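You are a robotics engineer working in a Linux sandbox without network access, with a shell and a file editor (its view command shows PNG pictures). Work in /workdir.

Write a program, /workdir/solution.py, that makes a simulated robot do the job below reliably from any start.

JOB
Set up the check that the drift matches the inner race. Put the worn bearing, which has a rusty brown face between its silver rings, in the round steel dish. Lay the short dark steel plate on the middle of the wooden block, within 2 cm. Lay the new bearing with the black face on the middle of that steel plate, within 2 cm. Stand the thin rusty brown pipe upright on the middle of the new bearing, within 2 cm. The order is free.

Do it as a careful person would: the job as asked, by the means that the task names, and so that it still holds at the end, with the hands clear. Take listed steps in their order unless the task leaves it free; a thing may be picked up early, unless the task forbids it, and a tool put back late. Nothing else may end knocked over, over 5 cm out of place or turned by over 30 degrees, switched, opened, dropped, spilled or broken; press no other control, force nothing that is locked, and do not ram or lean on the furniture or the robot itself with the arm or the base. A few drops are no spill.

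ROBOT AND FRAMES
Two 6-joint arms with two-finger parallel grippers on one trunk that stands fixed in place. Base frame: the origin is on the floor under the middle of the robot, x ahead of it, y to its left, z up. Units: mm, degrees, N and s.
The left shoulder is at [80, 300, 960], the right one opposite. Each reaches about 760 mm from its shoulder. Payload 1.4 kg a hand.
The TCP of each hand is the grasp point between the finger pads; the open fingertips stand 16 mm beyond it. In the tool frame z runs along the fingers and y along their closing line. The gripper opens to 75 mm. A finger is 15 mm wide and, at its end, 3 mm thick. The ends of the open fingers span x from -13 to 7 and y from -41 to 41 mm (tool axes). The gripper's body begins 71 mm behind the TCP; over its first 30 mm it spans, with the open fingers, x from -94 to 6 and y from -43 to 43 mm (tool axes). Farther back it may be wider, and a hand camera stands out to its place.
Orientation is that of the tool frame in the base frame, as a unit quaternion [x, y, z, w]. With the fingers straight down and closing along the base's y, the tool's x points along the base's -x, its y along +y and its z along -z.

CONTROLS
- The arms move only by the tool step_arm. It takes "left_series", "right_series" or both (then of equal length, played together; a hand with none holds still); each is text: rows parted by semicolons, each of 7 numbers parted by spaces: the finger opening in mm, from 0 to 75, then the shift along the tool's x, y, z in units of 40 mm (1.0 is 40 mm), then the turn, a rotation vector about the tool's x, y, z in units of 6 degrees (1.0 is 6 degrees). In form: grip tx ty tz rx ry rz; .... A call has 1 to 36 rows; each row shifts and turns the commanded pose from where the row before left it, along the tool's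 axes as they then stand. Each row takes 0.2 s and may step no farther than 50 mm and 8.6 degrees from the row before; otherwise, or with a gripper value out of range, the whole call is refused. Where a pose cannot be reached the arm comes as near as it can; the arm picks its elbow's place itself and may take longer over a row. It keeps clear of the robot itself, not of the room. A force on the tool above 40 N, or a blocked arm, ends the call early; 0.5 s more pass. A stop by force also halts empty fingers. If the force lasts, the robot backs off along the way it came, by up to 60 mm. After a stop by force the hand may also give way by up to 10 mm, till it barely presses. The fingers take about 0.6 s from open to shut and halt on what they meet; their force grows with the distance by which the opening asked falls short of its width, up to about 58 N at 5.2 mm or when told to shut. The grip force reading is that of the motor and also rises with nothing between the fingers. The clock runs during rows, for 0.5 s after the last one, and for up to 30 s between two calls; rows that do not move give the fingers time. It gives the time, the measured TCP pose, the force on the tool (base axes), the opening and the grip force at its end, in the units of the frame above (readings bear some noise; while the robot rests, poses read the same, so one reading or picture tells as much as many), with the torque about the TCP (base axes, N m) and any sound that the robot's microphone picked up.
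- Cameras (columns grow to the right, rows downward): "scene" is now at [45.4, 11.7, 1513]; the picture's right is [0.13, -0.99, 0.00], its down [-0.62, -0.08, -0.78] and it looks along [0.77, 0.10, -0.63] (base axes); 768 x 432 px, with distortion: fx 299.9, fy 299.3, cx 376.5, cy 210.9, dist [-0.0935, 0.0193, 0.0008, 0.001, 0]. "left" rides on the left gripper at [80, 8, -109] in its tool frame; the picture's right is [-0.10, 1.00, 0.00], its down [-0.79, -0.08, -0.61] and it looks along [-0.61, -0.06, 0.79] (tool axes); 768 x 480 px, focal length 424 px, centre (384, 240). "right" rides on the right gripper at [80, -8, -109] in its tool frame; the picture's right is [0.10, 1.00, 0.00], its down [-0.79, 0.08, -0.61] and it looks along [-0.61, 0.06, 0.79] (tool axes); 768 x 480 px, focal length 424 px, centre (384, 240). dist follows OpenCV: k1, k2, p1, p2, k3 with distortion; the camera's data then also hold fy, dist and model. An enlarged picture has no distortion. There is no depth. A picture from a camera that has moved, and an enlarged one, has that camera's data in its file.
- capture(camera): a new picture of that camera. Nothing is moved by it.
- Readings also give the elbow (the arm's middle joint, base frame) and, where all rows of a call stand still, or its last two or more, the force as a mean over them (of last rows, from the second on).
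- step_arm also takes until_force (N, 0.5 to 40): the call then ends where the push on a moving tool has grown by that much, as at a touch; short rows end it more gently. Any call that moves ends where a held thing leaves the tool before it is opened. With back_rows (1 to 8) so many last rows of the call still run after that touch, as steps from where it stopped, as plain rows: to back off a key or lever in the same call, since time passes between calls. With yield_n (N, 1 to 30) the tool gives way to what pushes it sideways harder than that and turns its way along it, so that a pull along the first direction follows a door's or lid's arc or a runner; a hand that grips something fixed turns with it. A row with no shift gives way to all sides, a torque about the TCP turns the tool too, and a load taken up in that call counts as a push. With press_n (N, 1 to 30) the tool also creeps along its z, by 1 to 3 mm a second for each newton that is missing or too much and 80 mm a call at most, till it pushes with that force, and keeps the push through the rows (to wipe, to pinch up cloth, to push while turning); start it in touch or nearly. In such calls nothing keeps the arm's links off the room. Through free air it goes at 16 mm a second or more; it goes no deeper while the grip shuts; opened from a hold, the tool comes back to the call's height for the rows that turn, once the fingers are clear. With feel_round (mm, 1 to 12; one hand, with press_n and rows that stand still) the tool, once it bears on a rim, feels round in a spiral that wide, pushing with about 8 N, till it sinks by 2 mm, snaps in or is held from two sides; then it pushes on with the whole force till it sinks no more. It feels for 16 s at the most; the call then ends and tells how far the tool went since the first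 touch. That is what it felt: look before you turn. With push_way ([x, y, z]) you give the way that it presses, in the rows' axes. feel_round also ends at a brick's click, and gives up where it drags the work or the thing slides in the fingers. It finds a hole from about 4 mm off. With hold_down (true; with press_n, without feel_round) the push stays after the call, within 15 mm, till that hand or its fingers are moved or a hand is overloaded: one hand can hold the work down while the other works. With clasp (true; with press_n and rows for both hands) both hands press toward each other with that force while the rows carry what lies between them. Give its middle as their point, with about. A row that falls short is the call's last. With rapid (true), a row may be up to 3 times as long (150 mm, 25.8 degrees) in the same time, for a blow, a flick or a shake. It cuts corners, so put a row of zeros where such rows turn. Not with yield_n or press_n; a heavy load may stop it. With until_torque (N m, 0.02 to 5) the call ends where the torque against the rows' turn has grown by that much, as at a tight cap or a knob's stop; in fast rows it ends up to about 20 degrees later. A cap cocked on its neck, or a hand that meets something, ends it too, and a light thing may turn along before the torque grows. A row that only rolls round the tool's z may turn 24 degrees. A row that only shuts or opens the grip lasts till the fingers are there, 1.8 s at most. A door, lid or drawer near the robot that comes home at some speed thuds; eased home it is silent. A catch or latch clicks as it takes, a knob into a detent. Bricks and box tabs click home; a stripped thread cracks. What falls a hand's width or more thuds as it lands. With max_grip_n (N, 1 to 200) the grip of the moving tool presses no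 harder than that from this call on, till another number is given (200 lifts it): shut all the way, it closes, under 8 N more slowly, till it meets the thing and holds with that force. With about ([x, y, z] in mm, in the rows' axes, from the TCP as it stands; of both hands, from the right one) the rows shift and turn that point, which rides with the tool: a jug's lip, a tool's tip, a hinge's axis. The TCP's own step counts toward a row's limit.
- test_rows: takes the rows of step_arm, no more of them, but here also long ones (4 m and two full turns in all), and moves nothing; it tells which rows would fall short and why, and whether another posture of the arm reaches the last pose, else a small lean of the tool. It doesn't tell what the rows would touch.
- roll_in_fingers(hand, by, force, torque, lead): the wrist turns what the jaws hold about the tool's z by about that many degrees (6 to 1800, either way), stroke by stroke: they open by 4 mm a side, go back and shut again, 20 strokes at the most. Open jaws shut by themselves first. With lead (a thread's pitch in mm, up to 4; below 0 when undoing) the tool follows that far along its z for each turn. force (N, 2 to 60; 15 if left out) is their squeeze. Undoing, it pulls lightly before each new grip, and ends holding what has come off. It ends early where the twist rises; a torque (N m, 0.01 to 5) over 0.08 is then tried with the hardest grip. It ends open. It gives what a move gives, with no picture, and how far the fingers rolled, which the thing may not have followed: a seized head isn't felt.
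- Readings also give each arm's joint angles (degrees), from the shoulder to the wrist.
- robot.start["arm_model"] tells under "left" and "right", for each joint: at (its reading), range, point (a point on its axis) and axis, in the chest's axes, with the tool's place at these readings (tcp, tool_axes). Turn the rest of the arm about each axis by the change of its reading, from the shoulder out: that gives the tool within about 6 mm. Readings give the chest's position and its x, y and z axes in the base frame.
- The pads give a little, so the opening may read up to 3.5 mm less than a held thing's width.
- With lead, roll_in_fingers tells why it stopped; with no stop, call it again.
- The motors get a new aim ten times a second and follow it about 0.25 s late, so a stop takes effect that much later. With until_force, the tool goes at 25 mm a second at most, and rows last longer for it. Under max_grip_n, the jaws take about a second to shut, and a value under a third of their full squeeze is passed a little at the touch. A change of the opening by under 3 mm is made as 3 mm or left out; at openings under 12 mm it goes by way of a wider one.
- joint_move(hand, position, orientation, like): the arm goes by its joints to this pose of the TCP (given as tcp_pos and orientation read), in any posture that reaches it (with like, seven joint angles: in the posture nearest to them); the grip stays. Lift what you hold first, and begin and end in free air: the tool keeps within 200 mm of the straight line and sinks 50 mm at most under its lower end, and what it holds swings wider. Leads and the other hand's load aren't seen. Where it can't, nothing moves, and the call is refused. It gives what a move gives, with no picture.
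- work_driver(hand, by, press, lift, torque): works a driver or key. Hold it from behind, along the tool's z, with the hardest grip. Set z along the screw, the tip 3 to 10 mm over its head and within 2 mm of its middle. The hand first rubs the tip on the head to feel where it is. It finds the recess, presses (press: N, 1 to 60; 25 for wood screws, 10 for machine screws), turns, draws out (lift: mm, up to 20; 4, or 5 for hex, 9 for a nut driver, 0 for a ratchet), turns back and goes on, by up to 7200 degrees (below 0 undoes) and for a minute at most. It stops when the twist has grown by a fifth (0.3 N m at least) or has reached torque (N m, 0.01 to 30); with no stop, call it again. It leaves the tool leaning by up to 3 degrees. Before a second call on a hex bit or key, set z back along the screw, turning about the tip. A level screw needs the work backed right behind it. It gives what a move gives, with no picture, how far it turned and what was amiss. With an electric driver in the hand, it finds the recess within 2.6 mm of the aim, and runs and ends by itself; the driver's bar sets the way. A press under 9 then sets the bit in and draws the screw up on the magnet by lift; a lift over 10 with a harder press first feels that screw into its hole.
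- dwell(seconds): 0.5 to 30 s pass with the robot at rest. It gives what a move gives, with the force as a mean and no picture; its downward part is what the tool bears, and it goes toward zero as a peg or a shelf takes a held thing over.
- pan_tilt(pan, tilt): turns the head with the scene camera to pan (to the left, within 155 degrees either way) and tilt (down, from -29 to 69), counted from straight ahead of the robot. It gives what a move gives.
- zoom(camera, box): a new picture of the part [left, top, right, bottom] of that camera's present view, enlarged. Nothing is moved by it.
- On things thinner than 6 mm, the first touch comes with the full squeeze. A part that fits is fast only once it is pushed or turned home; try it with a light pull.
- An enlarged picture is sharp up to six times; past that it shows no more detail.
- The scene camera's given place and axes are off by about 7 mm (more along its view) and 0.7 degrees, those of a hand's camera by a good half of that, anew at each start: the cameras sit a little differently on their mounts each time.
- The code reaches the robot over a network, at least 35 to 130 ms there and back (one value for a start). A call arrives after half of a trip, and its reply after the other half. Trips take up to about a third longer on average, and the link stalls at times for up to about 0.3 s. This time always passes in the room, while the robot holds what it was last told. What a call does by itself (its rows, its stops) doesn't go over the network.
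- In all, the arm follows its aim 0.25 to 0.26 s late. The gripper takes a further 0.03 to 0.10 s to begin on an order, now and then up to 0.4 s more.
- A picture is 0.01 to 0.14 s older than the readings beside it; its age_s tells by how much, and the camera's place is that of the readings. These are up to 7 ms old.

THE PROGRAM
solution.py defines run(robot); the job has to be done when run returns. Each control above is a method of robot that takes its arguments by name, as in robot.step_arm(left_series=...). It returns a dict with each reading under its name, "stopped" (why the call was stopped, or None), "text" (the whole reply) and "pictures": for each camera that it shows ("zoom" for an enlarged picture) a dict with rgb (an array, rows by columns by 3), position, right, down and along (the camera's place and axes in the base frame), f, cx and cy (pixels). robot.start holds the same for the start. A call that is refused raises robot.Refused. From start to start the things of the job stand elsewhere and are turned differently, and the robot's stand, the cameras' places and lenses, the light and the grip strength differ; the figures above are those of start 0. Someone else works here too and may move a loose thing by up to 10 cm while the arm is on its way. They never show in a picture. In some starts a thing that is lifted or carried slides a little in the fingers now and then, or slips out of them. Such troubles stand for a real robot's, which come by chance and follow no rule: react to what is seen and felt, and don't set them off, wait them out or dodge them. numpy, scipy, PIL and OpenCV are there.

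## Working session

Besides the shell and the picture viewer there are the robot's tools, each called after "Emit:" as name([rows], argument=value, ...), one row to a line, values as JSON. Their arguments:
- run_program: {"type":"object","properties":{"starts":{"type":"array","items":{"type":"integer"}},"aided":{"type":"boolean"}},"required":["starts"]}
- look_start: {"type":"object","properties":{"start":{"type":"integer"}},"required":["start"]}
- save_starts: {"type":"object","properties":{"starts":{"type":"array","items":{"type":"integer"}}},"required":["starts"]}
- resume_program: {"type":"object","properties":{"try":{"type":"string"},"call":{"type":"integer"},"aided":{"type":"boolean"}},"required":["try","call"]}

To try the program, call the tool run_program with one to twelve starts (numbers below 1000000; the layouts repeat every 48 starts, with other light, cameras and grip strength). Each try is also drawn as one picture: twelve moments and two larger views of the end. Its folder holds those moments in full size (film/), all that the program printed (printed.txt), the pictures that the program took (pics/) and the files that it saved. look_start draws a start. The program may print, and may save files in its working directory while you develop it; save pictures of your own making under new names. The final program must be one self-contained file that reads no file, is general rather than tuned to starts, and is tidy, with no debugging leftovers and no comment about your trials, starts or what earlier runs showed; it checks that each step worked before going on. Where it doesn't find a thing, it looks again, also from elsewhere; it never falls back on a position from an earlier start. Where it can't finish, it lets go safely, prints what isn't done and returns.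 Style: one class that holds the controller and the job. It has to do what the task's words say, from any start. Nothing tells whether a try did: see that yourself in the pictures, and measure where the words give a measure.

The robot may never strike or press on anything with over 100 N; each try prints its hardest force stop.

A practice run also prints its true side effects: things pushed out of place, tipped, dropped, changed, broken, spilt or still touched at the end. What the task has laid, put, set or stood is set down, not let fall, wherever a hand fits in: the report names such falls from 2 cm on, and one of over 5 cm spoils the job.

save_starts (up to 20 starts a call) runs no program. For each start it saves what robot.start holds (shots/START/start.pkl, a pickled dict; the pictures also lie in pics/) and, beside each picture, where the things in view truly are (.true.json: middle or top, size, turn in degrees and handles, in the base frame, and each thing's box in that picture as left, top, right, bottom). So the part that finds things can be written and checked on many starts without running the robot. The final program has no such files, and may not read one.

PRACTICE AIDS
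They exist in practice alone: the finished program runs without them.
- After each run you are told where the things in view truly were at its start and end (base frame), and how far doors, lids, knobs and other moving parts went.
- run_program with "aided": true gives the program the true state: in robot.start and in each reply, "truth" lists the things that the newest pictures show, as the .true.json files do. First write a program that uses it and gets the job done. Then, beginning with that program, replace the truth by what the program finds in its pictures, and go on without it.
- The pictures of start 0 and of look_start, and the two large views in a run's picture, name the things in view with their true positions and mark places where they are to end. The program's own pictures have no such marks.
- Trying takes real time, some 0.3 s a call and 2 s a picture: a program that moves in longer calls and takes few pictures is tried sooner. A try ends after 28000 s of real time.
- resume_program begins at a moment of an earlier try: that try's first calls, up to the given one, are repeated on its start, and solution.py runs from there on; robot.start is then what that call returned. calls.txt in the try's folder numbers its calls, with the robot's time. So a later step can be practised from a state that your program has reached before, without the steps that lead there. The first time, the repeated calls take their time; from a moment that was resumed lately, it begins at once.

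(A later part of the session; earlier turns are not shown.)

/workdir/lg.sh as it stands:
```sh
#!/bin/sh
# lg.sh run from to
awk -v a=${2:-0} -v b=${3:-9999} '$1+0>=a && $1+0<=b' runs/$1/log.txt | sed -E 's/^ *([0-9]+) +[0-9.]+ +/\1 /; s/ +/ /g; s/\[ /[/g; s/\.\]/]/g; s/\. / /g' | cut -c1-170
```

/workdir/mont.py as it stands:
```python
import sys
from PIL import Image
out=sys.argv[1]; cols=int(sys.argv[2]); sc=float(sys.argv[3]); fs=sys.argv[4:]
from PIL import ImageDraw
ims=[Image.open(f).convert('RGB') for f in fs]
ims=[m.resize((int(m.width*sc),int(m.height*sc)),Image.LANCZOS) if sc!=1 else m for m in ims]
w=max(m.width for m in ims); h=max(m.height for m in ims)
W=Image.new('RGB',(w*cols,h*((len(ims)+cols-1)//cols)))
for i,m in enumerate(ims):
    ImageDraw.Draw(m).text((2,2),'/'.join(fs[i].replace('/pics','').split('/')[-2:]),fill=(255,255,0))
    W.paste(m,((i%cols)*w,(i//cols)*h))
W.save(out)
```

Emit:
run_program(starts=[106,115,118,119,113,122,123,124,125,126], aided=true)

```text
start 106: the program ran to its end; ended at 493 s after 318 calls; force stops 0; side effects: none; picture: runs/027_start106/film.png
truly, at the start (base frame, mm): worn bearing middle [650.0, -16.0, 866.0], turned -90.0 degrees; dish top [583.0, 217.0, 874.0], turned -32.0 degrees; short press plate middle [502.0, -86.0, 866.0], turned -90.0 degrees; hardwood block top [620.0, -136.0, 898.0], turned -90.0 degrees; new bearing middle [585.0, -33.0, 866.0], turned 98.0 degrees; steel drift pipe middle [524.0, -226.0, 872.0], turned -85.0 degrees; steel parts dish middle [583.0, 217.0, 881.0], turned -32.0 degrees; hardwood block middle [620.0, -136.0, 879.0], turned -90.0 degrees; new bearing inner race middle [585.0, -33.0, 866.0], turned to 0.0 degrees (shut 0.0, open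 360.0); worn bearing inner race middle [650.0, -16.0, 866.0], turned to 0.0 degrees (shut 0.0, open 360.0); long nut driver middle [748.0, 437.0, 871.0], turned -90.0 degrees
truly, at the end (base frame, mm): worn bearing middle [580.0, 220.0, 880.0], turned -81.0 degrees; dish top [583.0, 217.0, 874.0], turned -32.0 degrees; short press plate middle [623.0, -137.0, 904.0], turned -160.0 degrees; hardwood block top [620.0, -136.0, 898.0], turned -90.0 degrees; new bearing middle [624.0, -139.0, 916.0], turned 108.0 degrees; steel drift pipe middle [627.0, -141.0, 990.0], turned 39.0 degrees; worn bearing inner race middle [580.0, 220.0, 880.0], turned to -0.0 degrees (shut 0.0, open 360.0); steel parts dish middle [583.0, 217.0, 881.0], turned -32.0 degrees; long nut driver middle [748.0, 437.0, 871.0], turned -90.0 degrees; housing screw middle [715.0, -690.0, 864.0], turned -10.0 degrees
truly, parts that move: new bearing inner race turns from 0 (shut) to 360 (open) degrees: 0 at the start, -37.2 to 0.7 on the way, -32.2 at the end; worn bearing inner race turns from 0 (shut) to 360 (open) degrees: 0 at the start, 0 to 0 on the way, -0 at the end; front puller jaw turns from -6 (shut) to 28 (open) degrees: -0.3 at the start, -0.3 to -0.3 on the way, -0.3 at the end
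Looking again: the pipe wouldn't stand true.

start 115: the program ran to its end; ended at 336 s after 186 calls; force stops 0; side effects: none; picture: runs/027_start115/film.png
truly, at the start (base frame, mm): worn bearing middle [662.0, 68.0, 866.0], turned 103.0 degrees; dish top [595.0, 274.0, 874.0], turned -22.0 degrees; short press plate middle [507.0, -73.0, 866.0], turned -90.0 degrees; hardwood block top [620.0, -82.0, 898.0], turned -90.0 degrees; new bearing middle [558.0, 56.0, 866.0], turned 111.0 degrees; steel drift pipe middle [524.0, -226.0, 872.0], turned -85.0 degrees; steel parts dish middle [595.0, 274.0, 881.0], turned -22.0 degrees; new bearing inner race middle [558.0, 56.0, 866.0], turned to 0.0 degrees (shut 0.0, open 360.0); hardwood block middle [620.0, -82.0, 879.0], turned -90.0 degrees; worn bearing inner race middle [662.0, 68.0, 866.0], turned to 0.0 degrees (shut 0.0, open 360.0)
truly, at the end (base frame, mm): worn bearing middle [599.0, 274.0, 880.0], turned 123.0 degrees; dish top [595.0, 274.0, 874.0], turned -22.0 degrees; short press plate middle [619.0, -84.0, 904.0], turned -149.0 degrees; hardwood block top [620.0, -82.0, 898.0], turned -90.0 degrees; new bearing middle [620.0, -85.0, 916.0], turned 90.0 degrees; steel drift pipe middle [621.0, -86.0, 990.0], turned -28.0 degrees; worn bearing inner race middle [599.0, 274.0, 880.0], turned to 0.0 degrees (shut 0.0, open 360.0); steel parts dish middle [595.0, 274.0, 881.0], turned -22.0 degrees; long nut driver middle [748.0, 437.0, 871.0], turned -90.0 degrees; housing screw middle [715.0, -690.0, 864.0], turned -10.0 degrees
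truly, parts that move: new bearing inner race turns from 0 (shut) to 360 (open) degrees: 0 at the start, -0.2 to 0 on the way, -0.2 at the end; worn bearing inner race turns from 0 (shut) to 360 (open) degrees: 0 at the start, 0 to 0 on the way, 0 at the end; repair kit box lid turns from 0 (shut) to 150 (open) degrees: -0 at the start, -0 to -0 on the way, -0 at the end

start 118: the program ran to its end; ended at 425 s after 239 calls; force stops 0; side effects: none; picture: runs/027_start118/film.png
truly, at the start (base frame, mm): worn bearing middle [687.0, 32.0, 866.0], turned 134.0 degrees; dish top [638.0, 287.0, 874.0], turned -2.0 degrees; short press plate middle [548.0, -94.0, 866.0], turned -90.0 degrees; hardwood block top [670.0, -76.0, 898.0], turned -90.0 degrees; new bearing middle [609.0, 39.0, 866.0], turned -16.0 degrees; steel drift pipe middle [574.0, -226.0, 872.0], turned -85.0 degrees; steel parts dish middle [638.0, 287.0, 881.0], turned -2.0 degrees; new bearing inner race middle [609.0, 39.0, 866.0], turned to 0.0 degrees (shut 0.0, open 360.0); hardwood block middle [670.0, -76.0, 879.0], turned -90.0 degrees; worn bearing inner race middle [687.0, 32.0, 866.0], turned to 0.0 degrees (shut 0.0, open 360.0); long nut driver middle [798.0, 437.0, 871.0], turned -90.0 degrees
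truly, at the end (base frame, mm): worn bearing middle [646.0, 291.0, 880.0], turned 154.0 degrees; dish top [638.0, 287.0, 874.0], turned -2.0 degrees; short press plate middle [670.0, -74.0, 904.0], turned -159.0 degrees; hardwood block top [670.0, -76.0, 898.0], turned -90.0 degrees; new bearing middle [672.0, -74.0, 916.0], turned -26.0 degrees; steel drift pipe middle [671.0, -73.0, 990.0], turned 19.0 degrees; steel parts dish middle [638.0, 287.0, 881.0], turned -2.0 degrees; worn bearing inner race middle [646.0, 291.0, 880.0], turned to -0.5 degrees (shut 0.0, open 360.0)
truly, parts that move: new bearing inner race turns from 0 (shut) to 360 (open) degrees: 0 at the start, -0.4 to 0 on the way, -0 at the end; worn bearing inner race turns from 0 (shut) to 360 (open) degrees: 0 at the start, -0.6 to 0 on the way, -0.5 at the end; repair kit box lid turns from 0 (shut) to 150 (open) degrees: -0 at the start, -0 to -0 on the way, -0 at the end; bearing box lid turns from 0 (shut) to 150 (open) degrees: -0 at the start, -0 to -0 on the way, -0 at the end; front puller jaw turns from -6 (shut) to 28 (open) degrees: -0.3 at the start, -0.3 to -0.3 on the way, -0.3 at the end
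Looking again: the worn isn't seen where it was.

start 119: the program ran to its end; ended at 389 s after 223 calls; force stops 0; side effects: none; picture: runs/027_start119/film.png
truly, at the start (base frame, mm): worn bearing middle [667.0, 59.0, 866.0], turned 69.0 degrees; dish top [618.0, 258.0, 874.0], turned 165.0 degrees; short press plate middle [517.0, 7.0, 866.0], turned -90.0 degrees; hardwood block top [620.0, -75.0, 898.0], turned -90.0 degrees; new bearing middle [575.0, 59.0, 866.0], turned -17.0 degrees; steel drift pipe middle [524.0, -226.0, 872.0], turned -85.0 degrees; steel parts dish middle [618.0, 258.0, 881.0], turned 165.0 degrees; new bearing inner race middle [575.0, 59.0, 866.0], turned to 0.0 degrees (shut 0.0, open 360.0); hardwood block middle [620.0, -75.0, 879.0], turned -90.0 degrees; worn bearing inner race middle [667.0, 59.0, 866.0], turned to 0.0 degrees (shut 0.0, open 360.0); long nut driver middle [748.0, 437.0, 871.0], turned -90.0 degrees
truly, at the end (base frame, mm): worn bearing middle [621.0, 262.0, 880.0], turned 84.0 degrees; dish top [618.0, 258.0, 874.0], turned 165.0 degrees; short press plate middle [623.0, -73.0, 904.0], turned -149.0 degrees; hardwood block top [620.0, -75.0, 898.0], turned -90.0 degrees; new bearing middle [625.0, -74.0, 916.0], turned -28.0 degrees; steel drift pipe middle [626.0, -75.0, 990.0], turned 27.0 degrees; worn bearing inner race middle [621.0, 262.0, 880.0], turned to 0.0 degrees (shut 0.0, open 360.0); steel parts dish middle [618.0, 258.0, 881.0], turned 165.0 degrees; long nut driver middle [748.0, 437.0, 871.0], turned -90.0 degrees; housing screw middle [715.0, -690.0, 864.0], turned -10.0 degrees
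truly, parts that move: new bearing inner race turns from 0 (shut) to 360 (open) degrees: 0 at the start, 0 to 0.2 on the way, 0.1 at the end; worn bearing inner race turns from 0 (shut) to 360 (open) degrees: 0 at the start, 0 to 0 on the way, 0 at the end; repair kit box lid turns from 0 (shut) to 150 (open) degrees: -0 at the start, -0 to -0 on the way, -0 at the end; shaft seal box lid turns from 0 (shut) to 150 (open) degrees: -0 at the start, -0 to -0 on the way, -0 at the end
Looking again: the right arm was stopped: stopped in row 6 (right hand): the held thing left the tool; the commanded pose is now the measured one.

start 113: the program ran to its end; ended at 380 s after 223 calls; force stops 0; side effects: none; picture: runs/027_start113/film.png
truly, at the start (base frame, mm): worn bearing middle [657.0, 139.0, 866.0], turned 33.0 degrees; dish top [606.0, 281.0, 874.0], turned -91.0 degrees; short press plate middle [527.0, -44.0, 866.0], turned -90.0 degrees; hardwood block top [620.0, 1.0, 898.0], turned -90.0 degrees; new bearing middle [570.0, 139.0, 866.0], turned 100.0 degrees; steel drift pipe middle [524.0, -226.0, 872.0], turned -85.0 degrees; steel parts dish middle [606.0, 281.0, 881.0], turned -91.0 degrees; new bearing inner race middle [570.0, 139.0, 866.0], turned to 0.0 degrees (shut 0.0, open 360.0); worn bearing inner race middle [657.0, 139.0, 866.0], turned to 0.0 degrees (shut 0.0, open 360.0); hardwood block middle [620.0, 1.0, 879.0], turned -90.0 degrees
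truly, at the end (base frame, mm): worn bearing middle [609.0, 281.0, 880.0], turned 44.0 degrees; dish top [606.0, 281.0, 874.0], turned -91.0 degrees; short press plate middle [623.0, 1.0, 904.0], turned -149.0 degrees; hardwood block top [620.0, 1.0, 898.0], turned -90.0 degrees; new bearing middle [625.0, -3.0, 916.0], turned 91.0 degrees; steel drift pipe middle [625.0, -1.0, 990.0], turned 37.0 degrees; worn bearing inner race middle [609.0, 281.0, 880.0], turned to -0.0 degrees (shut 0.0, open 360.0); steel parts dish middle [606.0, 281.0, 881.0], turned -91.0 degrees; long nut driver middle [748.0, 437.0, 871.0], turned -90.0 degrees; housing screw middle [715.0, -690.0, 864.0], turned -10.0 degrees
truly, parts that move: new bearing inner race turns from 0 (shut) to 360 (open) degrees: 0 at the start, -0.2 to 0.4 on the way, 0.4 at the end; worn bearing inner race turns from 0 (shut) to 360 (open) degrees: 0 at the start, 0 to 0 on the way, -0 at the end; repair kit box lid turns from 0 (shut) to 150 (open) degrees: -0 at the start, -0 to -0 on the way, -0 at the end; shaft seal box lid turns from 0 (shut) to 150 (open) degrees: -0 at the start, -0 to -0 on the way, -0 at the end
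Looking again: the right arm was stopped: stopped in row 6 (right hand): the held thing left the tool; the commanded pose is now the measured one.

start 122: the program ran to its end; ended at 346 s after 206 calls; force stops 0; side effects: none; picture: runs/027_start122/film.png
truly, at the start (base frame, mm): worn bearing middle [632.0, 8.0, 866.0], turned 1.0 degrees; dish top [585.0, 225.0, 874.0], turned 20.0 degrees; short press plate middle [541.0, -106.0, 866.0], turned -90.0 degrees; hardwood block top [620.0, -109.0, 898.0], turned -90.0 degrees; new bearing middle [562.0, -6.0, 866.0], turned 11.0 degrees; steel drift pipe middle [524.0, -226.0, 872.0], turned -85.0 degrees; steel parts dish middle [585.0, 225.0, 881.0], turned 20.0 degrees; hardwood block middle [620.0, -109.0, 879.0], turned -90.0 degrees; new bearing inner race middle [562.0, -6.0, 866.0], turned to 0.0 degrees (shut 0.0, open 360.0); worn bearing inner race middle [632.0, 8.0, 866.0], turned to 0.0 degrees (shut 0.0, open 360.0); long nut driver middle [748.0, 437.0, 871.0], turned -90.0 degrees
truly, at the end (base frame, mm): worn bearing middle [595.0, 225.0, 880.0], turned 20.0 degrees; dish top [585.0, 225.0, 874.0], turned 20.0 degrees; short press plate middle [620.0, -106.0, 904.0], turned -41.0 degrees; hardwood block top [620.0, -109.0, 898.0], turned -90.0 degrees; new bearing middle [623.0, -106.0, 916.0], turned 8.0 degrees; steel drift pipe middle [623.0, -106.0, 990.0], turned 26.0 degrees; steel parts dish middle [585.0, 225.0, 881.0], turned 20.0 degrees; worn bearing inner race middle [595.0, 225.0, 880.0], turned to 0.0 degrees (shut 0.0, open 360.0); long nut driver middle [748.0, 437.0, 871.0], turned -90.0 degrees; housing screw middle [715.0, -690.0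, 864.0], turned -10.0 degrees
truly, parts that move: new bearing inner race turns from 0 (shut) to 360 (open) degrees: 0 at the start, -0.1 to 1.9 on the way, 1.9 at the end; worn bearing inner race turns from 0 (shut) to 360 (open) degrees: 0 at the start, 0 to 0 on the way, 0 at the end; front puller jaw turns from -6 (shut) to 28 (open) degrees: -0.3 at the start, -0.3 to -0.3 on the way, -0.3 at the end

start 123: the program ran to its end; ended at 507 s after 318 calls; force stops 0; side effects: none; picture: runs/027_start123/film.png
truly, at the start (base frame, mm): worn bearing middle [692.0, 29.0, 866.0], turned 32.0 degrees; dish top [665.0, 184.0, 874.0], turned -144.0 degrees; short press plate middle [545.0, -55.0, 866.0], turned -90.0 degrees; hardwood block top [670.0, -109.0, 898.0], turned -90.0 degrees; new bearing middle [620.0, 34.0, 866.0], turned 157.0 degrees; steel drift pipe middle [574.0, -226.0, 872.0], turned -85.0 degrees; steel parts dish middle [665.0, 184.0, 881.0], turned -144.0 degrees; hardwood block middle [670.0, -109.0, 879.0], turned -90.0 degrees; new bearing inner race middle [620.0, 34.0, 866.0], turned to 0.0 degrees (shut 0.0, open 360.0); worn bearing inner race middle [692.0, 29.0, 866.0], turned to 0.0 degrees (shut 0.0, open 360.0); long nut driver middle [798.0, 437.0, 871.0], turned -90.0 degrees
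truly, at the end (base frame, mm): worn bearing middle [667.0, 187.0, 880.0], turned 35.0 degrees; dish top [665.0, 184.0, 874.0], turned -144.0 degrees; short press plate middle [671.0, -108.0, 904.0], turned -159.0 degrees; hardwood block top [670.0, -109.0, 898.0], turned -90.0 degrees; new bearing middle [674.0, -110.0, 916.0], turned 146.0 degrees; steel drift pipe middle [671.0, -109.0, 990.0], turned 31.0 degrees
truly, parts that move: new bearing inner race turns from 0 (shut) to 360 (open) degrees: 0 at the start, -4.7 to 0 on the way, -3.1 at the end; worn bearing inner race turns from 0 (shut) to 360 (open) degrees: 0 at the start, -0.3 to 0.1 on the way, 0.1 at the end; shaft seal box lid turns from 0 (shut) to 150 (open) degrees: -0 at the start, -0 to -0 on the way, -0 at the end; repair kit box lid turns from 0 (shut) to 150 (open) degrees: -0 at the start, -0 to -0 on the way, -0 at the end; front puller jaw turns from -6 (shut) to 28 (open) degrees: -0.3 at the start, -0.3 to -0.3 on the way, -0.3 at the end; upper puller jaw turns from -6 (shut) to 28 (open) degrees: 21 at the start, 21 to 21 on the way, 21 at the end; puller spindle slides from -60 (shut) to 2 (open) mm: 0 at the start, 0 to 0 on the way, 0 at the end
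Looking again: the pipe wouldn't stand true.

start 124: the program ran to its end; ended at 273 s after 133 calls; force stops 0; side effects: none; picture: runs/027_start124/film.png
truly, at the start (base frame, mm): worn bearing middle [648.0, -43.0, 866.0], turned -133.0 degrees; dish top [596.0, 124.0, 874.0], turned 72.0 degrees; short press plate middle [512.0, -169.0, 866.0], turned -90.0 degrees; hardwood block top [620.0, -176.0, 898.0], turned -90.0 degrees; new bearing middle [578.0, -67.0, 866.0], turned 42.0 degrees; steel drift pipe middle [524.0, -276.0, 872.0], turned -85.0 degrees; hardwood block middle [620.0, -176.0, 879.0], turned -90.0 degrees; steel parts dish middle [596.0, 124.0, 881.0], turned 72.0 degrees; new bearing inner race middle [578.0, -67.0, 866.0], turned to 0.0 degrees (shut 0.0, open 360.0); worn bearing inner race middle [648.0, -43.0, 866.0], turned to 0.0 degrees (shut 0.0, open 360.0); long nut driver middle [748.0, 387.0, 871.0], turned -90.0 degrees
truly, at the end (base frame, mm): worn bearing middle [593.0, 121.0, 880.0], turned -115.0 degrees; dish top [596.0, 124.0, 874.0], turned 72.0 degrees; short press plate middle [529.0, -179.0, 879.0], turned -146.0 degrees; hardwood block top [620.0, -176.0, 898.0], turned -90.0 degrees; new bearing middle [578.0, -67.0, 866.0], turned 42.0 degrees; steel drift pipe middle [576.0, -348.0, 873.0], turned -95.0 degrees; long nut driver middle [748.0, 387.0, 871.0], turned -90.0 degrees; hardwood block middle [620.0, -176.0, 879.0], turned -90.0 degrees
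truly, parts that move: new bearing inner race turns from 0 (shut) to 360 (open) degrees: 0 at the start, 0 to 0 on the way, 0 at the end; worn bearing inner race turns from 0 (shut) to 360 (open) degrees: 0 at the start, 0 to 0 on the way, 0 at the end; front puller jaw turns from -6 (shut) to 28 (open) degrees: -0.3 at the start, -0.3 to -0.3 on the way, -0.3 at the end; puller spindle slides from -60 (shut) to 2 (open) mm: 0 at the start, 0 to 0 on the way, 0 at the end; upper puller jaw turns from -6 (shut) to 28 (open) degrees: 21 at the start, 21 to 21 on the way, 21 at the end
Looking again: the right arm was stopped: stopped in row 11 (right hand): the held thing left the tool; the commanded pose is now the measured one.
Not done: the plate isn't seen in its place on the block.
Not done: the new isn't seen in its place on the plate.
Not done: the pipe isn't seen in its place on the new.

start 125: the program ran to its end; ended at 389 s after 238 calls; force stops 0; side effects: none; picture: runs/027_start125/film.png
truly, at the start (base frame, mm): worn bearing middle [688.0, 76.0, 866.0], turned 170.0 degrees; dish top [650.0, 324.0, 874.0], turned 9.0 degrees; short press plate middle [578.0, -184.0, 866.0], turned -90.0 degrees; hardwood block top [670.0, -47.0, 898.0], turned -90.0 degrees; new bearing middle [606.0, 78.0, 866.0], turned 169.0 degrees; steel drift pipe middle [574.0, -276.0, 872.0], turned -85.0 degrees; steel parts dish middle [650.0, 324.0, 881.0], turned 9.0 degrees; new bearing inner race middle [606.0, 78.0, 866.0], turned to 0.0 degrees (shut 0.0, open 360.0); worn bearing inner race middle [688.0, 76.0, 866.0], turned to 0.0 degrees (shut 0.0, open 360.0); hardwood block middle [670.0, -47.0, 879.0], turned -90.0 degrees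; long nut driver middle [798.0, 387.0, 871.0], turned -90.0 degrees
truly, at the end (base frame, mm): worn bearing middle [652.0, 325.0, 880.0], turned -175.0 degrees; dish top [650.0, 324.0, 874.0], turned 9.0 degrees; short press plate middle [676.0, -42.0, 904.0], turned -159.0 degrees; hardwood block top [670.0, -47.0, 898.0], turned -90.0 degrees; new bearing middle [678.0, -43.0, 916.0], turned 159.0 degrees; steel drift pipe middle [678.0, -43.0, 990.0], turned 10.0 degrees; worn bearing inner race middle [652.0, 325.0, 880.0], turned to 0.0 degrees (shut 0.0, open 360.0); steel parts dish middle [650.0, 324.0, 881.0], turned 9.0 degrees
truly, parts that move: new bearing inner race turns from 0 (shut) to 360 (open) degrees: 0 at the start, 0 to 0.3 on the way, 0.3 at the end; worn bearing inner race turns from 0 (shut) to 360 (open) degrees: 0 at the start, 0 to 0 on the way, 0 at the end; repair kit box lid turns from 0 (shut) to 150 (open) degrees: -0 at the start, -0 to -0 on the way, -0 at the end; shaft seal box lid turns from 0 (shut) to 150 (open) degrees: -0 at the start, -0 to -0 on the way, -0 at the end; front puller jaw turns from -6 (shut) to 28 (open) degrees: -0.3 at the start, -0.3 to -0.3 on the way, -0.3 at the end; upper puller jaw turns from -6 (shut) to 28 (open) degrees: 21 at the start, 21 to 21 on the way, 21 at the end; puller spindle slides from -60 (shut) to 2 (open) mm: 0 at the start, 0 to 0 on the way, 0 at the end
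Looking again: the left arm was stopped: stopped in row 4 (left hand): the held thing left the tool; the commanded pose is now the measured one.

start 126: the program ran to its end; ended at 344 s after 202 calls; force stops 0; side effects: none; picture: runs/027_start126/film.png
truly, at the start (base frame, mm): worn bearing middle [586.0, 78.0, 866.0], turned 113.0 degrees; dish top [533.0, 232.0, 874.0], turned 86.0 degrees; short press plate middle [464.0, -67.0, 866.0], turned -90.0 degrees; hardwood block top [561.0, -50.0, 898.0], turned -90.0 degrees; new bearing middle [495.0, 101.0, 866.0], turned -59.0 degrees; steel drift pipe middle [424.0, -226.0, 872.0], turned -85.0 degrees; steel parts dish middle [533.0, 232.0, 881.0], turned 86.0 degrees; new bearing inner race middle [495.0, 101.0, 866.0], turned to 0.0 degrees (shut 0.0, open 360.0); worn bearing inner race middle [586.0, 78.0, 866.0], turned to 0.0 degrees (shut 0.0, open 360.0); hardwood block middle [561.0, -50.0, 879.0], turned -90.0 degrees; long nut driver middle [648.0, 437.0, 871.0], turned -90.0 degrees; pump seal plate middle [778.0, -295.0, 894.0], turned -105.0 degrees; chrome cap nut middle [807.0, -208.0, 868.0], turned -80.0 degrees; earth lug middle [812.0, -223.0, 866.0], turned -75.0 degrees
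truly, at the end (base frame, mm): worn bearing middle [535.0, 233.0, 880.0], turned 123.0 degrees; dish top [533.0, 232.0, 874.0], turned 86.0 degrees; short press plate middle [561.0, -52.0, 904.0], turned -160.0 degrees; hardwood block top [561.0, -50.0, 898.0], turned -90.0 degrees; new bearing middle [562.0, -53.0, 916.0], turned -78.0 degrees; steel drift pipe middle [562.0, -54.0, 990.0], turned 42.0 degrees; long nut driver middle [648.0, 437.0, 871.0], turned -90.0 degrees; worn bearing inner race middle [535.0, 233.0, 880.0], turned to 0.0 degrees (shut 0.0, open 360.0); steel parts dish middle [533.0, 232.0, 881.0], turned 86.0 degrees; housing screw middle [615.0, -690.0, 864.0], turned -10.0 degrees; housing screw middle [623.0, -725.0, 864.0], turned -1.0 degrees; housing screw middle [615.0, -760.0, 864.0], turned 8.0 degrees; housing screw middle [623.0, -795.0, 864.0], turned 17.0 degrees; rubber mallet middle [750.0, 720.0, 889.0], turned -86.0 degrees
truly, parts that move: new bearing inner race turns from 0 (shut) to 360 (open) degrees: 0 at the start, -0.4 to 0 on the way, -0.4 at the end; worn bearing inner race turns from 0 (shut) to 360 (open) degrees: 0 at the start, 0 to 0 on the way, 0 at the end; repair kit box lid turns from 0 (shut) to 150 (open) degrees: -0 at the start, -0 to -0 on the way, -0 at the end; bearing box lid turns from 0 (shut) to 150 (open) degrees: -0 at the start, -0 to -0 on the way, -0 at the end; shaft seal box lid turns from 0 (shut) to 150 (open) degrees: -0 at the start, -0 to -0 on the way, -0 at the end
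```

```bash
cd /workdir && for s in 106 115 118 119 113 122 123 125 126; do echo == $s; grep -E "stands|released.*57" runs/027_start$s/log.txt | tail -n 8 | sed -E 's/^ *([0-9]+) +[0-9.]+ +/\1 /; s/ +/ /g; s/\[ /[/g; s/\. / /g; s/ q \[[^]]*\]//; s/stands //; s/ F .*//' | grep -v released; done; ./lg.sh 027_start124 40 200 | grep -vE "located|touch" | sed -E 's/edge [0-9.]+ //' | cut -c1-190 | tail -n 12
```

```text
== 106
191 foot [5 -3.2 -2.1] tilt [-3.5 -0.3] mid [0.9 -3.6] TRUE mid [4.6 -2.8] t 1
207 foot [3 1.8 0.6] tilt [-4.9 -0.4] mid [-2.8 1.4] TRUE mid [0.4 2 ] t 1
223 foot [4.6 -1.6 -3.3] tilt [-4.9 -0.2] mid [-1.2 -1.8] TRUE mid [1.8 -1.3] t 1
241 foot [4.7 0.7 0.8] tilt [-5.2 -0.1] mid [-1.3 0.5] TRUE mid [2.1 0.6] t 1
271 foot [-0.9 -2.5 0.7] tilt [-6.6 0.2] mid [-8.7 -2.2] TRUE mid [-1.6 -1.5] t 1
288 foot [11 1.7 -0.6] tilt [-7.9 0.3] mid [1.7 2 ] TRUE mid [8.3 2.2] t 2
307 foot [2.3 -2.4 0.3] tilt [-0.3 -1.3] mid [2 -3.9] TRUE mid [2 -3.] t 0
== 115
175 foot [0.7 -0.5 0 ] tilt [-0 -0.1] mid [0.7 -0.7] TRUE mid [0.9 -0.4] t 0
== 118
228 foot [-1.4 0.9 -1.4] tilt [0.3 0.2] mid [-1 1.2] TRUE mid [-1.2 2.5] t 1
== 119
212 foot [0 -2 -1.9] tilt [0.2 -0.1] mid [0.2 -2.2] TRUE mid [0.2 -2.2] t 0
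== 113
212 foot [0.6 2.4 0.5] tilt [-0.7 -0.2] mid [-0.2 2.2] TRUE mid [1.6 2.6] t 1
== 122
195 foot [1.4 -0.2 0.2] tilt [0.9 0.6] mid [2.5 0.5] TRUE mid [1 -0.3] t 0
== 123
206 foot [2.9 1.1 -2.4] tilt [-6.5 -0.4] mid [-4.8 0.7] TRUE mid [1.6 1.5] t 0
225 foot [4.5 0.8 -2 ] tilt [-5.8 0.5] mid [-2.4 1.5] TRUE mid [2.9 2.2] t 1
240 foot [3.9 -0.3 -2 ] tilt [-1.2 -0.1] mid [2.5 -0.5] TRUE mid [8.5 0.1] t 5
258 foot [5.9 -1.3 -3.6] tilt [-5.8 -0.5] mid [-1 -1.9] TRUE mid [3.5 -2.3] t 1
277 foot [3.2 2.1 1.4] tilt [-5.7 0.3] mid [-3.5 2.4] TRUE mid [2.9 2.1] t 0
307 foot [-1.3 0.9 -2.7] tilt [-0.1 1 ] mid [-1.4 2.2] TRUE mid [-1.6 1.6] t 0
== 125
227 foot [2.1 0.4 0.1] tilt [-0.1 -0.3] mid [2 -0.] TRUE mid [2.2 0.3] t 0
== 126
191 foot [0.2 -0.8 0.2] tilt [0.8 0.5] mid [1.1 -0.2] TRUE mid [1.3 0.6] t 1
96 survey block 0.66 [617 -184 879] dish 0.54 [588 116 881] plate 0.40 [541 -267 866] new 0.72 [573 -74 866] worn 0.59 [585 115 880] pipe 0.54 [512 -280 885]
96 MOVE pipe right 15 ('via', array([570., -350]), np.float64(180.0))
105 closing err [1.2 -1.1 1.5] [0.2 -0.4 -0.1] F [-4.7, 0.5, 0.5] q [1 24 103 21 87 -2]
109 hold pipe 0.49 step [-11.9 -0.5 8 0.2 0.1 0.3] at [-12.8 -0.5 15.1] gap 23.5 TRUE [523 -279 911] y-63 t94.0
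111 hover err [1.9 0.1 18.4] [-0.2 -2 -0 ] F [-5.3, 0.0, -2.5] q [-7 32 90 24 85 -5]
114 released thing [579.1 -344.4 882.7] z [-57.3 -0.7 -0.5] F [-8.3, 1.1, 7.9]
121 survey block 0.66 [617 -183 879] dish 0.53 [588 116 881] plate 0.33 MISSING new 0.72 [573 -74 866] worn 0.60 [585 115 880] pipe 0.59 [575 -358 873]
133 survey block 0.66 [617 -183 879] dish 0.53 [588 116 881] plate 0.23 MISSING new 0.72 [573 -75 866] worn 0.60 [585 115 880] pipe 0.61 [575 -358 873]
133 PRINT Not done: the plate isn't seen in its place on the block.
133 PRINT Not done: the new isn't seen in its place on the plate.
133 PRINT Not done: the pipe isn't seen in its place on the new.
133 end real 313
```

```bash
cd /workdir/runs/027_start124 && python3 ../../mont.py ../../v/a.png 2 1 $(ls d*survey*.jpg | tail -n 6 | sed -n '1p;5,6p') $(ls d*hold*plate*.jpg | tail -1)
```

```text
(no output)
```

View /workdir/v/a.png

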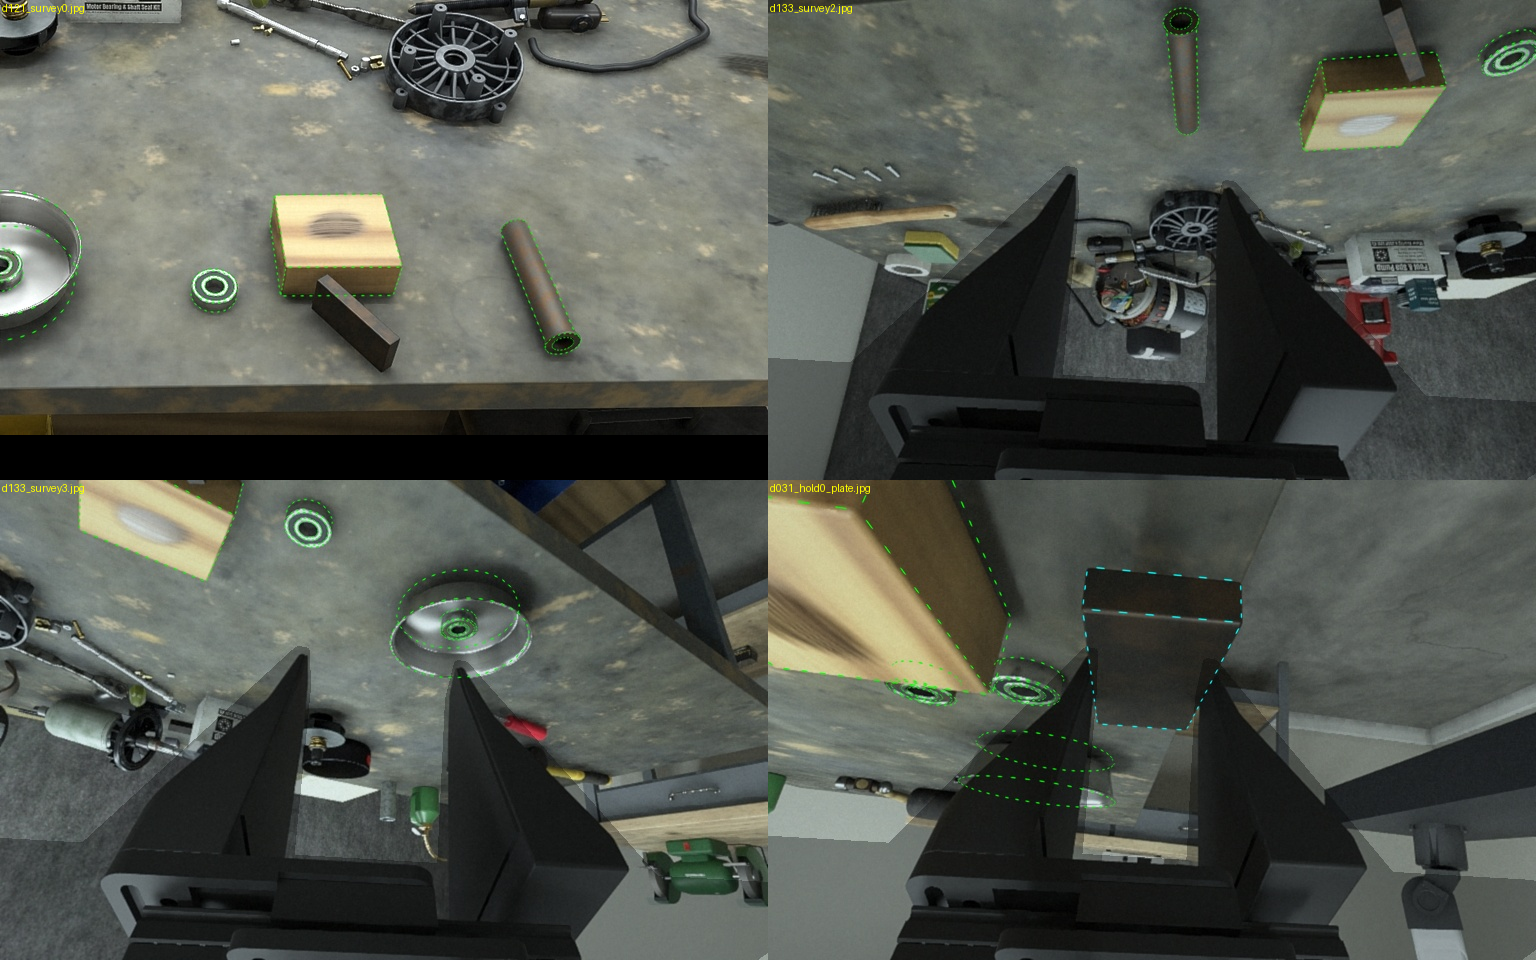

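```bash
cd /workdir/runs && python3 ../mont.py ../v/a.png 2 1 027_start123/d206_hold1_pipe.jpg 027_start123/d206_hold0_pipe.jpg 027_start106/d223_hold1_pipe.jpg 027_start115/d175_hold1_pipe.jpg; cd ..; ./lg.sh 027_start123 192 206 | grep -E "SIDE|hold|located" | cut -c1-140
```

```text
194 located block 0.52 tw [1.6 0.1 -3.4] sh [-11.3 4.7 9.7] q [25 46 35 69 78 -24]
195 located new 0.64 tw [-1.2 3.8 4.1] sh [-3 -11.2 -20.6] q [18 36 82 -10 89 -5]
196 located new 0.52 tw [1.7 -0.3 -3.3] sh [-10.9 5.5 7.6] q [25 46 35 69 78 -24]
196 SIDE pipe 0.64 step [1.1 -0 -11 0.1 -7.7 -0.2] at [-29 0.8 -7.8] gap 23.5 TRUE [670 -115 1006] y33 t10.0
200 located new 0.65 tw [-2.9 3.9 4.1] sh [-6.1 -13.5 -18.1] q [18 38 72 6 89 -5]
201 located new 0.60 tw [2.3 -0.2 -2.6] sh [-7.9 7.3 6.7] q [25 46 34 69 78 -24]
201 SIDE pipe 0.67 step [-0.6 0 2.5 -0.3 0.1 0.4] at [-29.7 0.8 -5.3] gap 23.5 TRUE [669 -112 1010] y32 t2.0
205 located new 0.46 tw [-2.1 3.5 4.4] sh [-6.9 -13.9 -18.4] q [19 41 70 6 91 -5]
206 located new 0.44 tw [2.6 -0.1 -2.6] sh [-7.2 8.4 8.2] q [25 46 34 69 78 -24]
206 SIDE pipe 0.51 step [5.3 -0.2 -1.6 -0.2 -5.8 -0.1] at [-24.4 0.6 -6.9] gap 23.5 TRUE [673 -109 990] y31 t0.0
```

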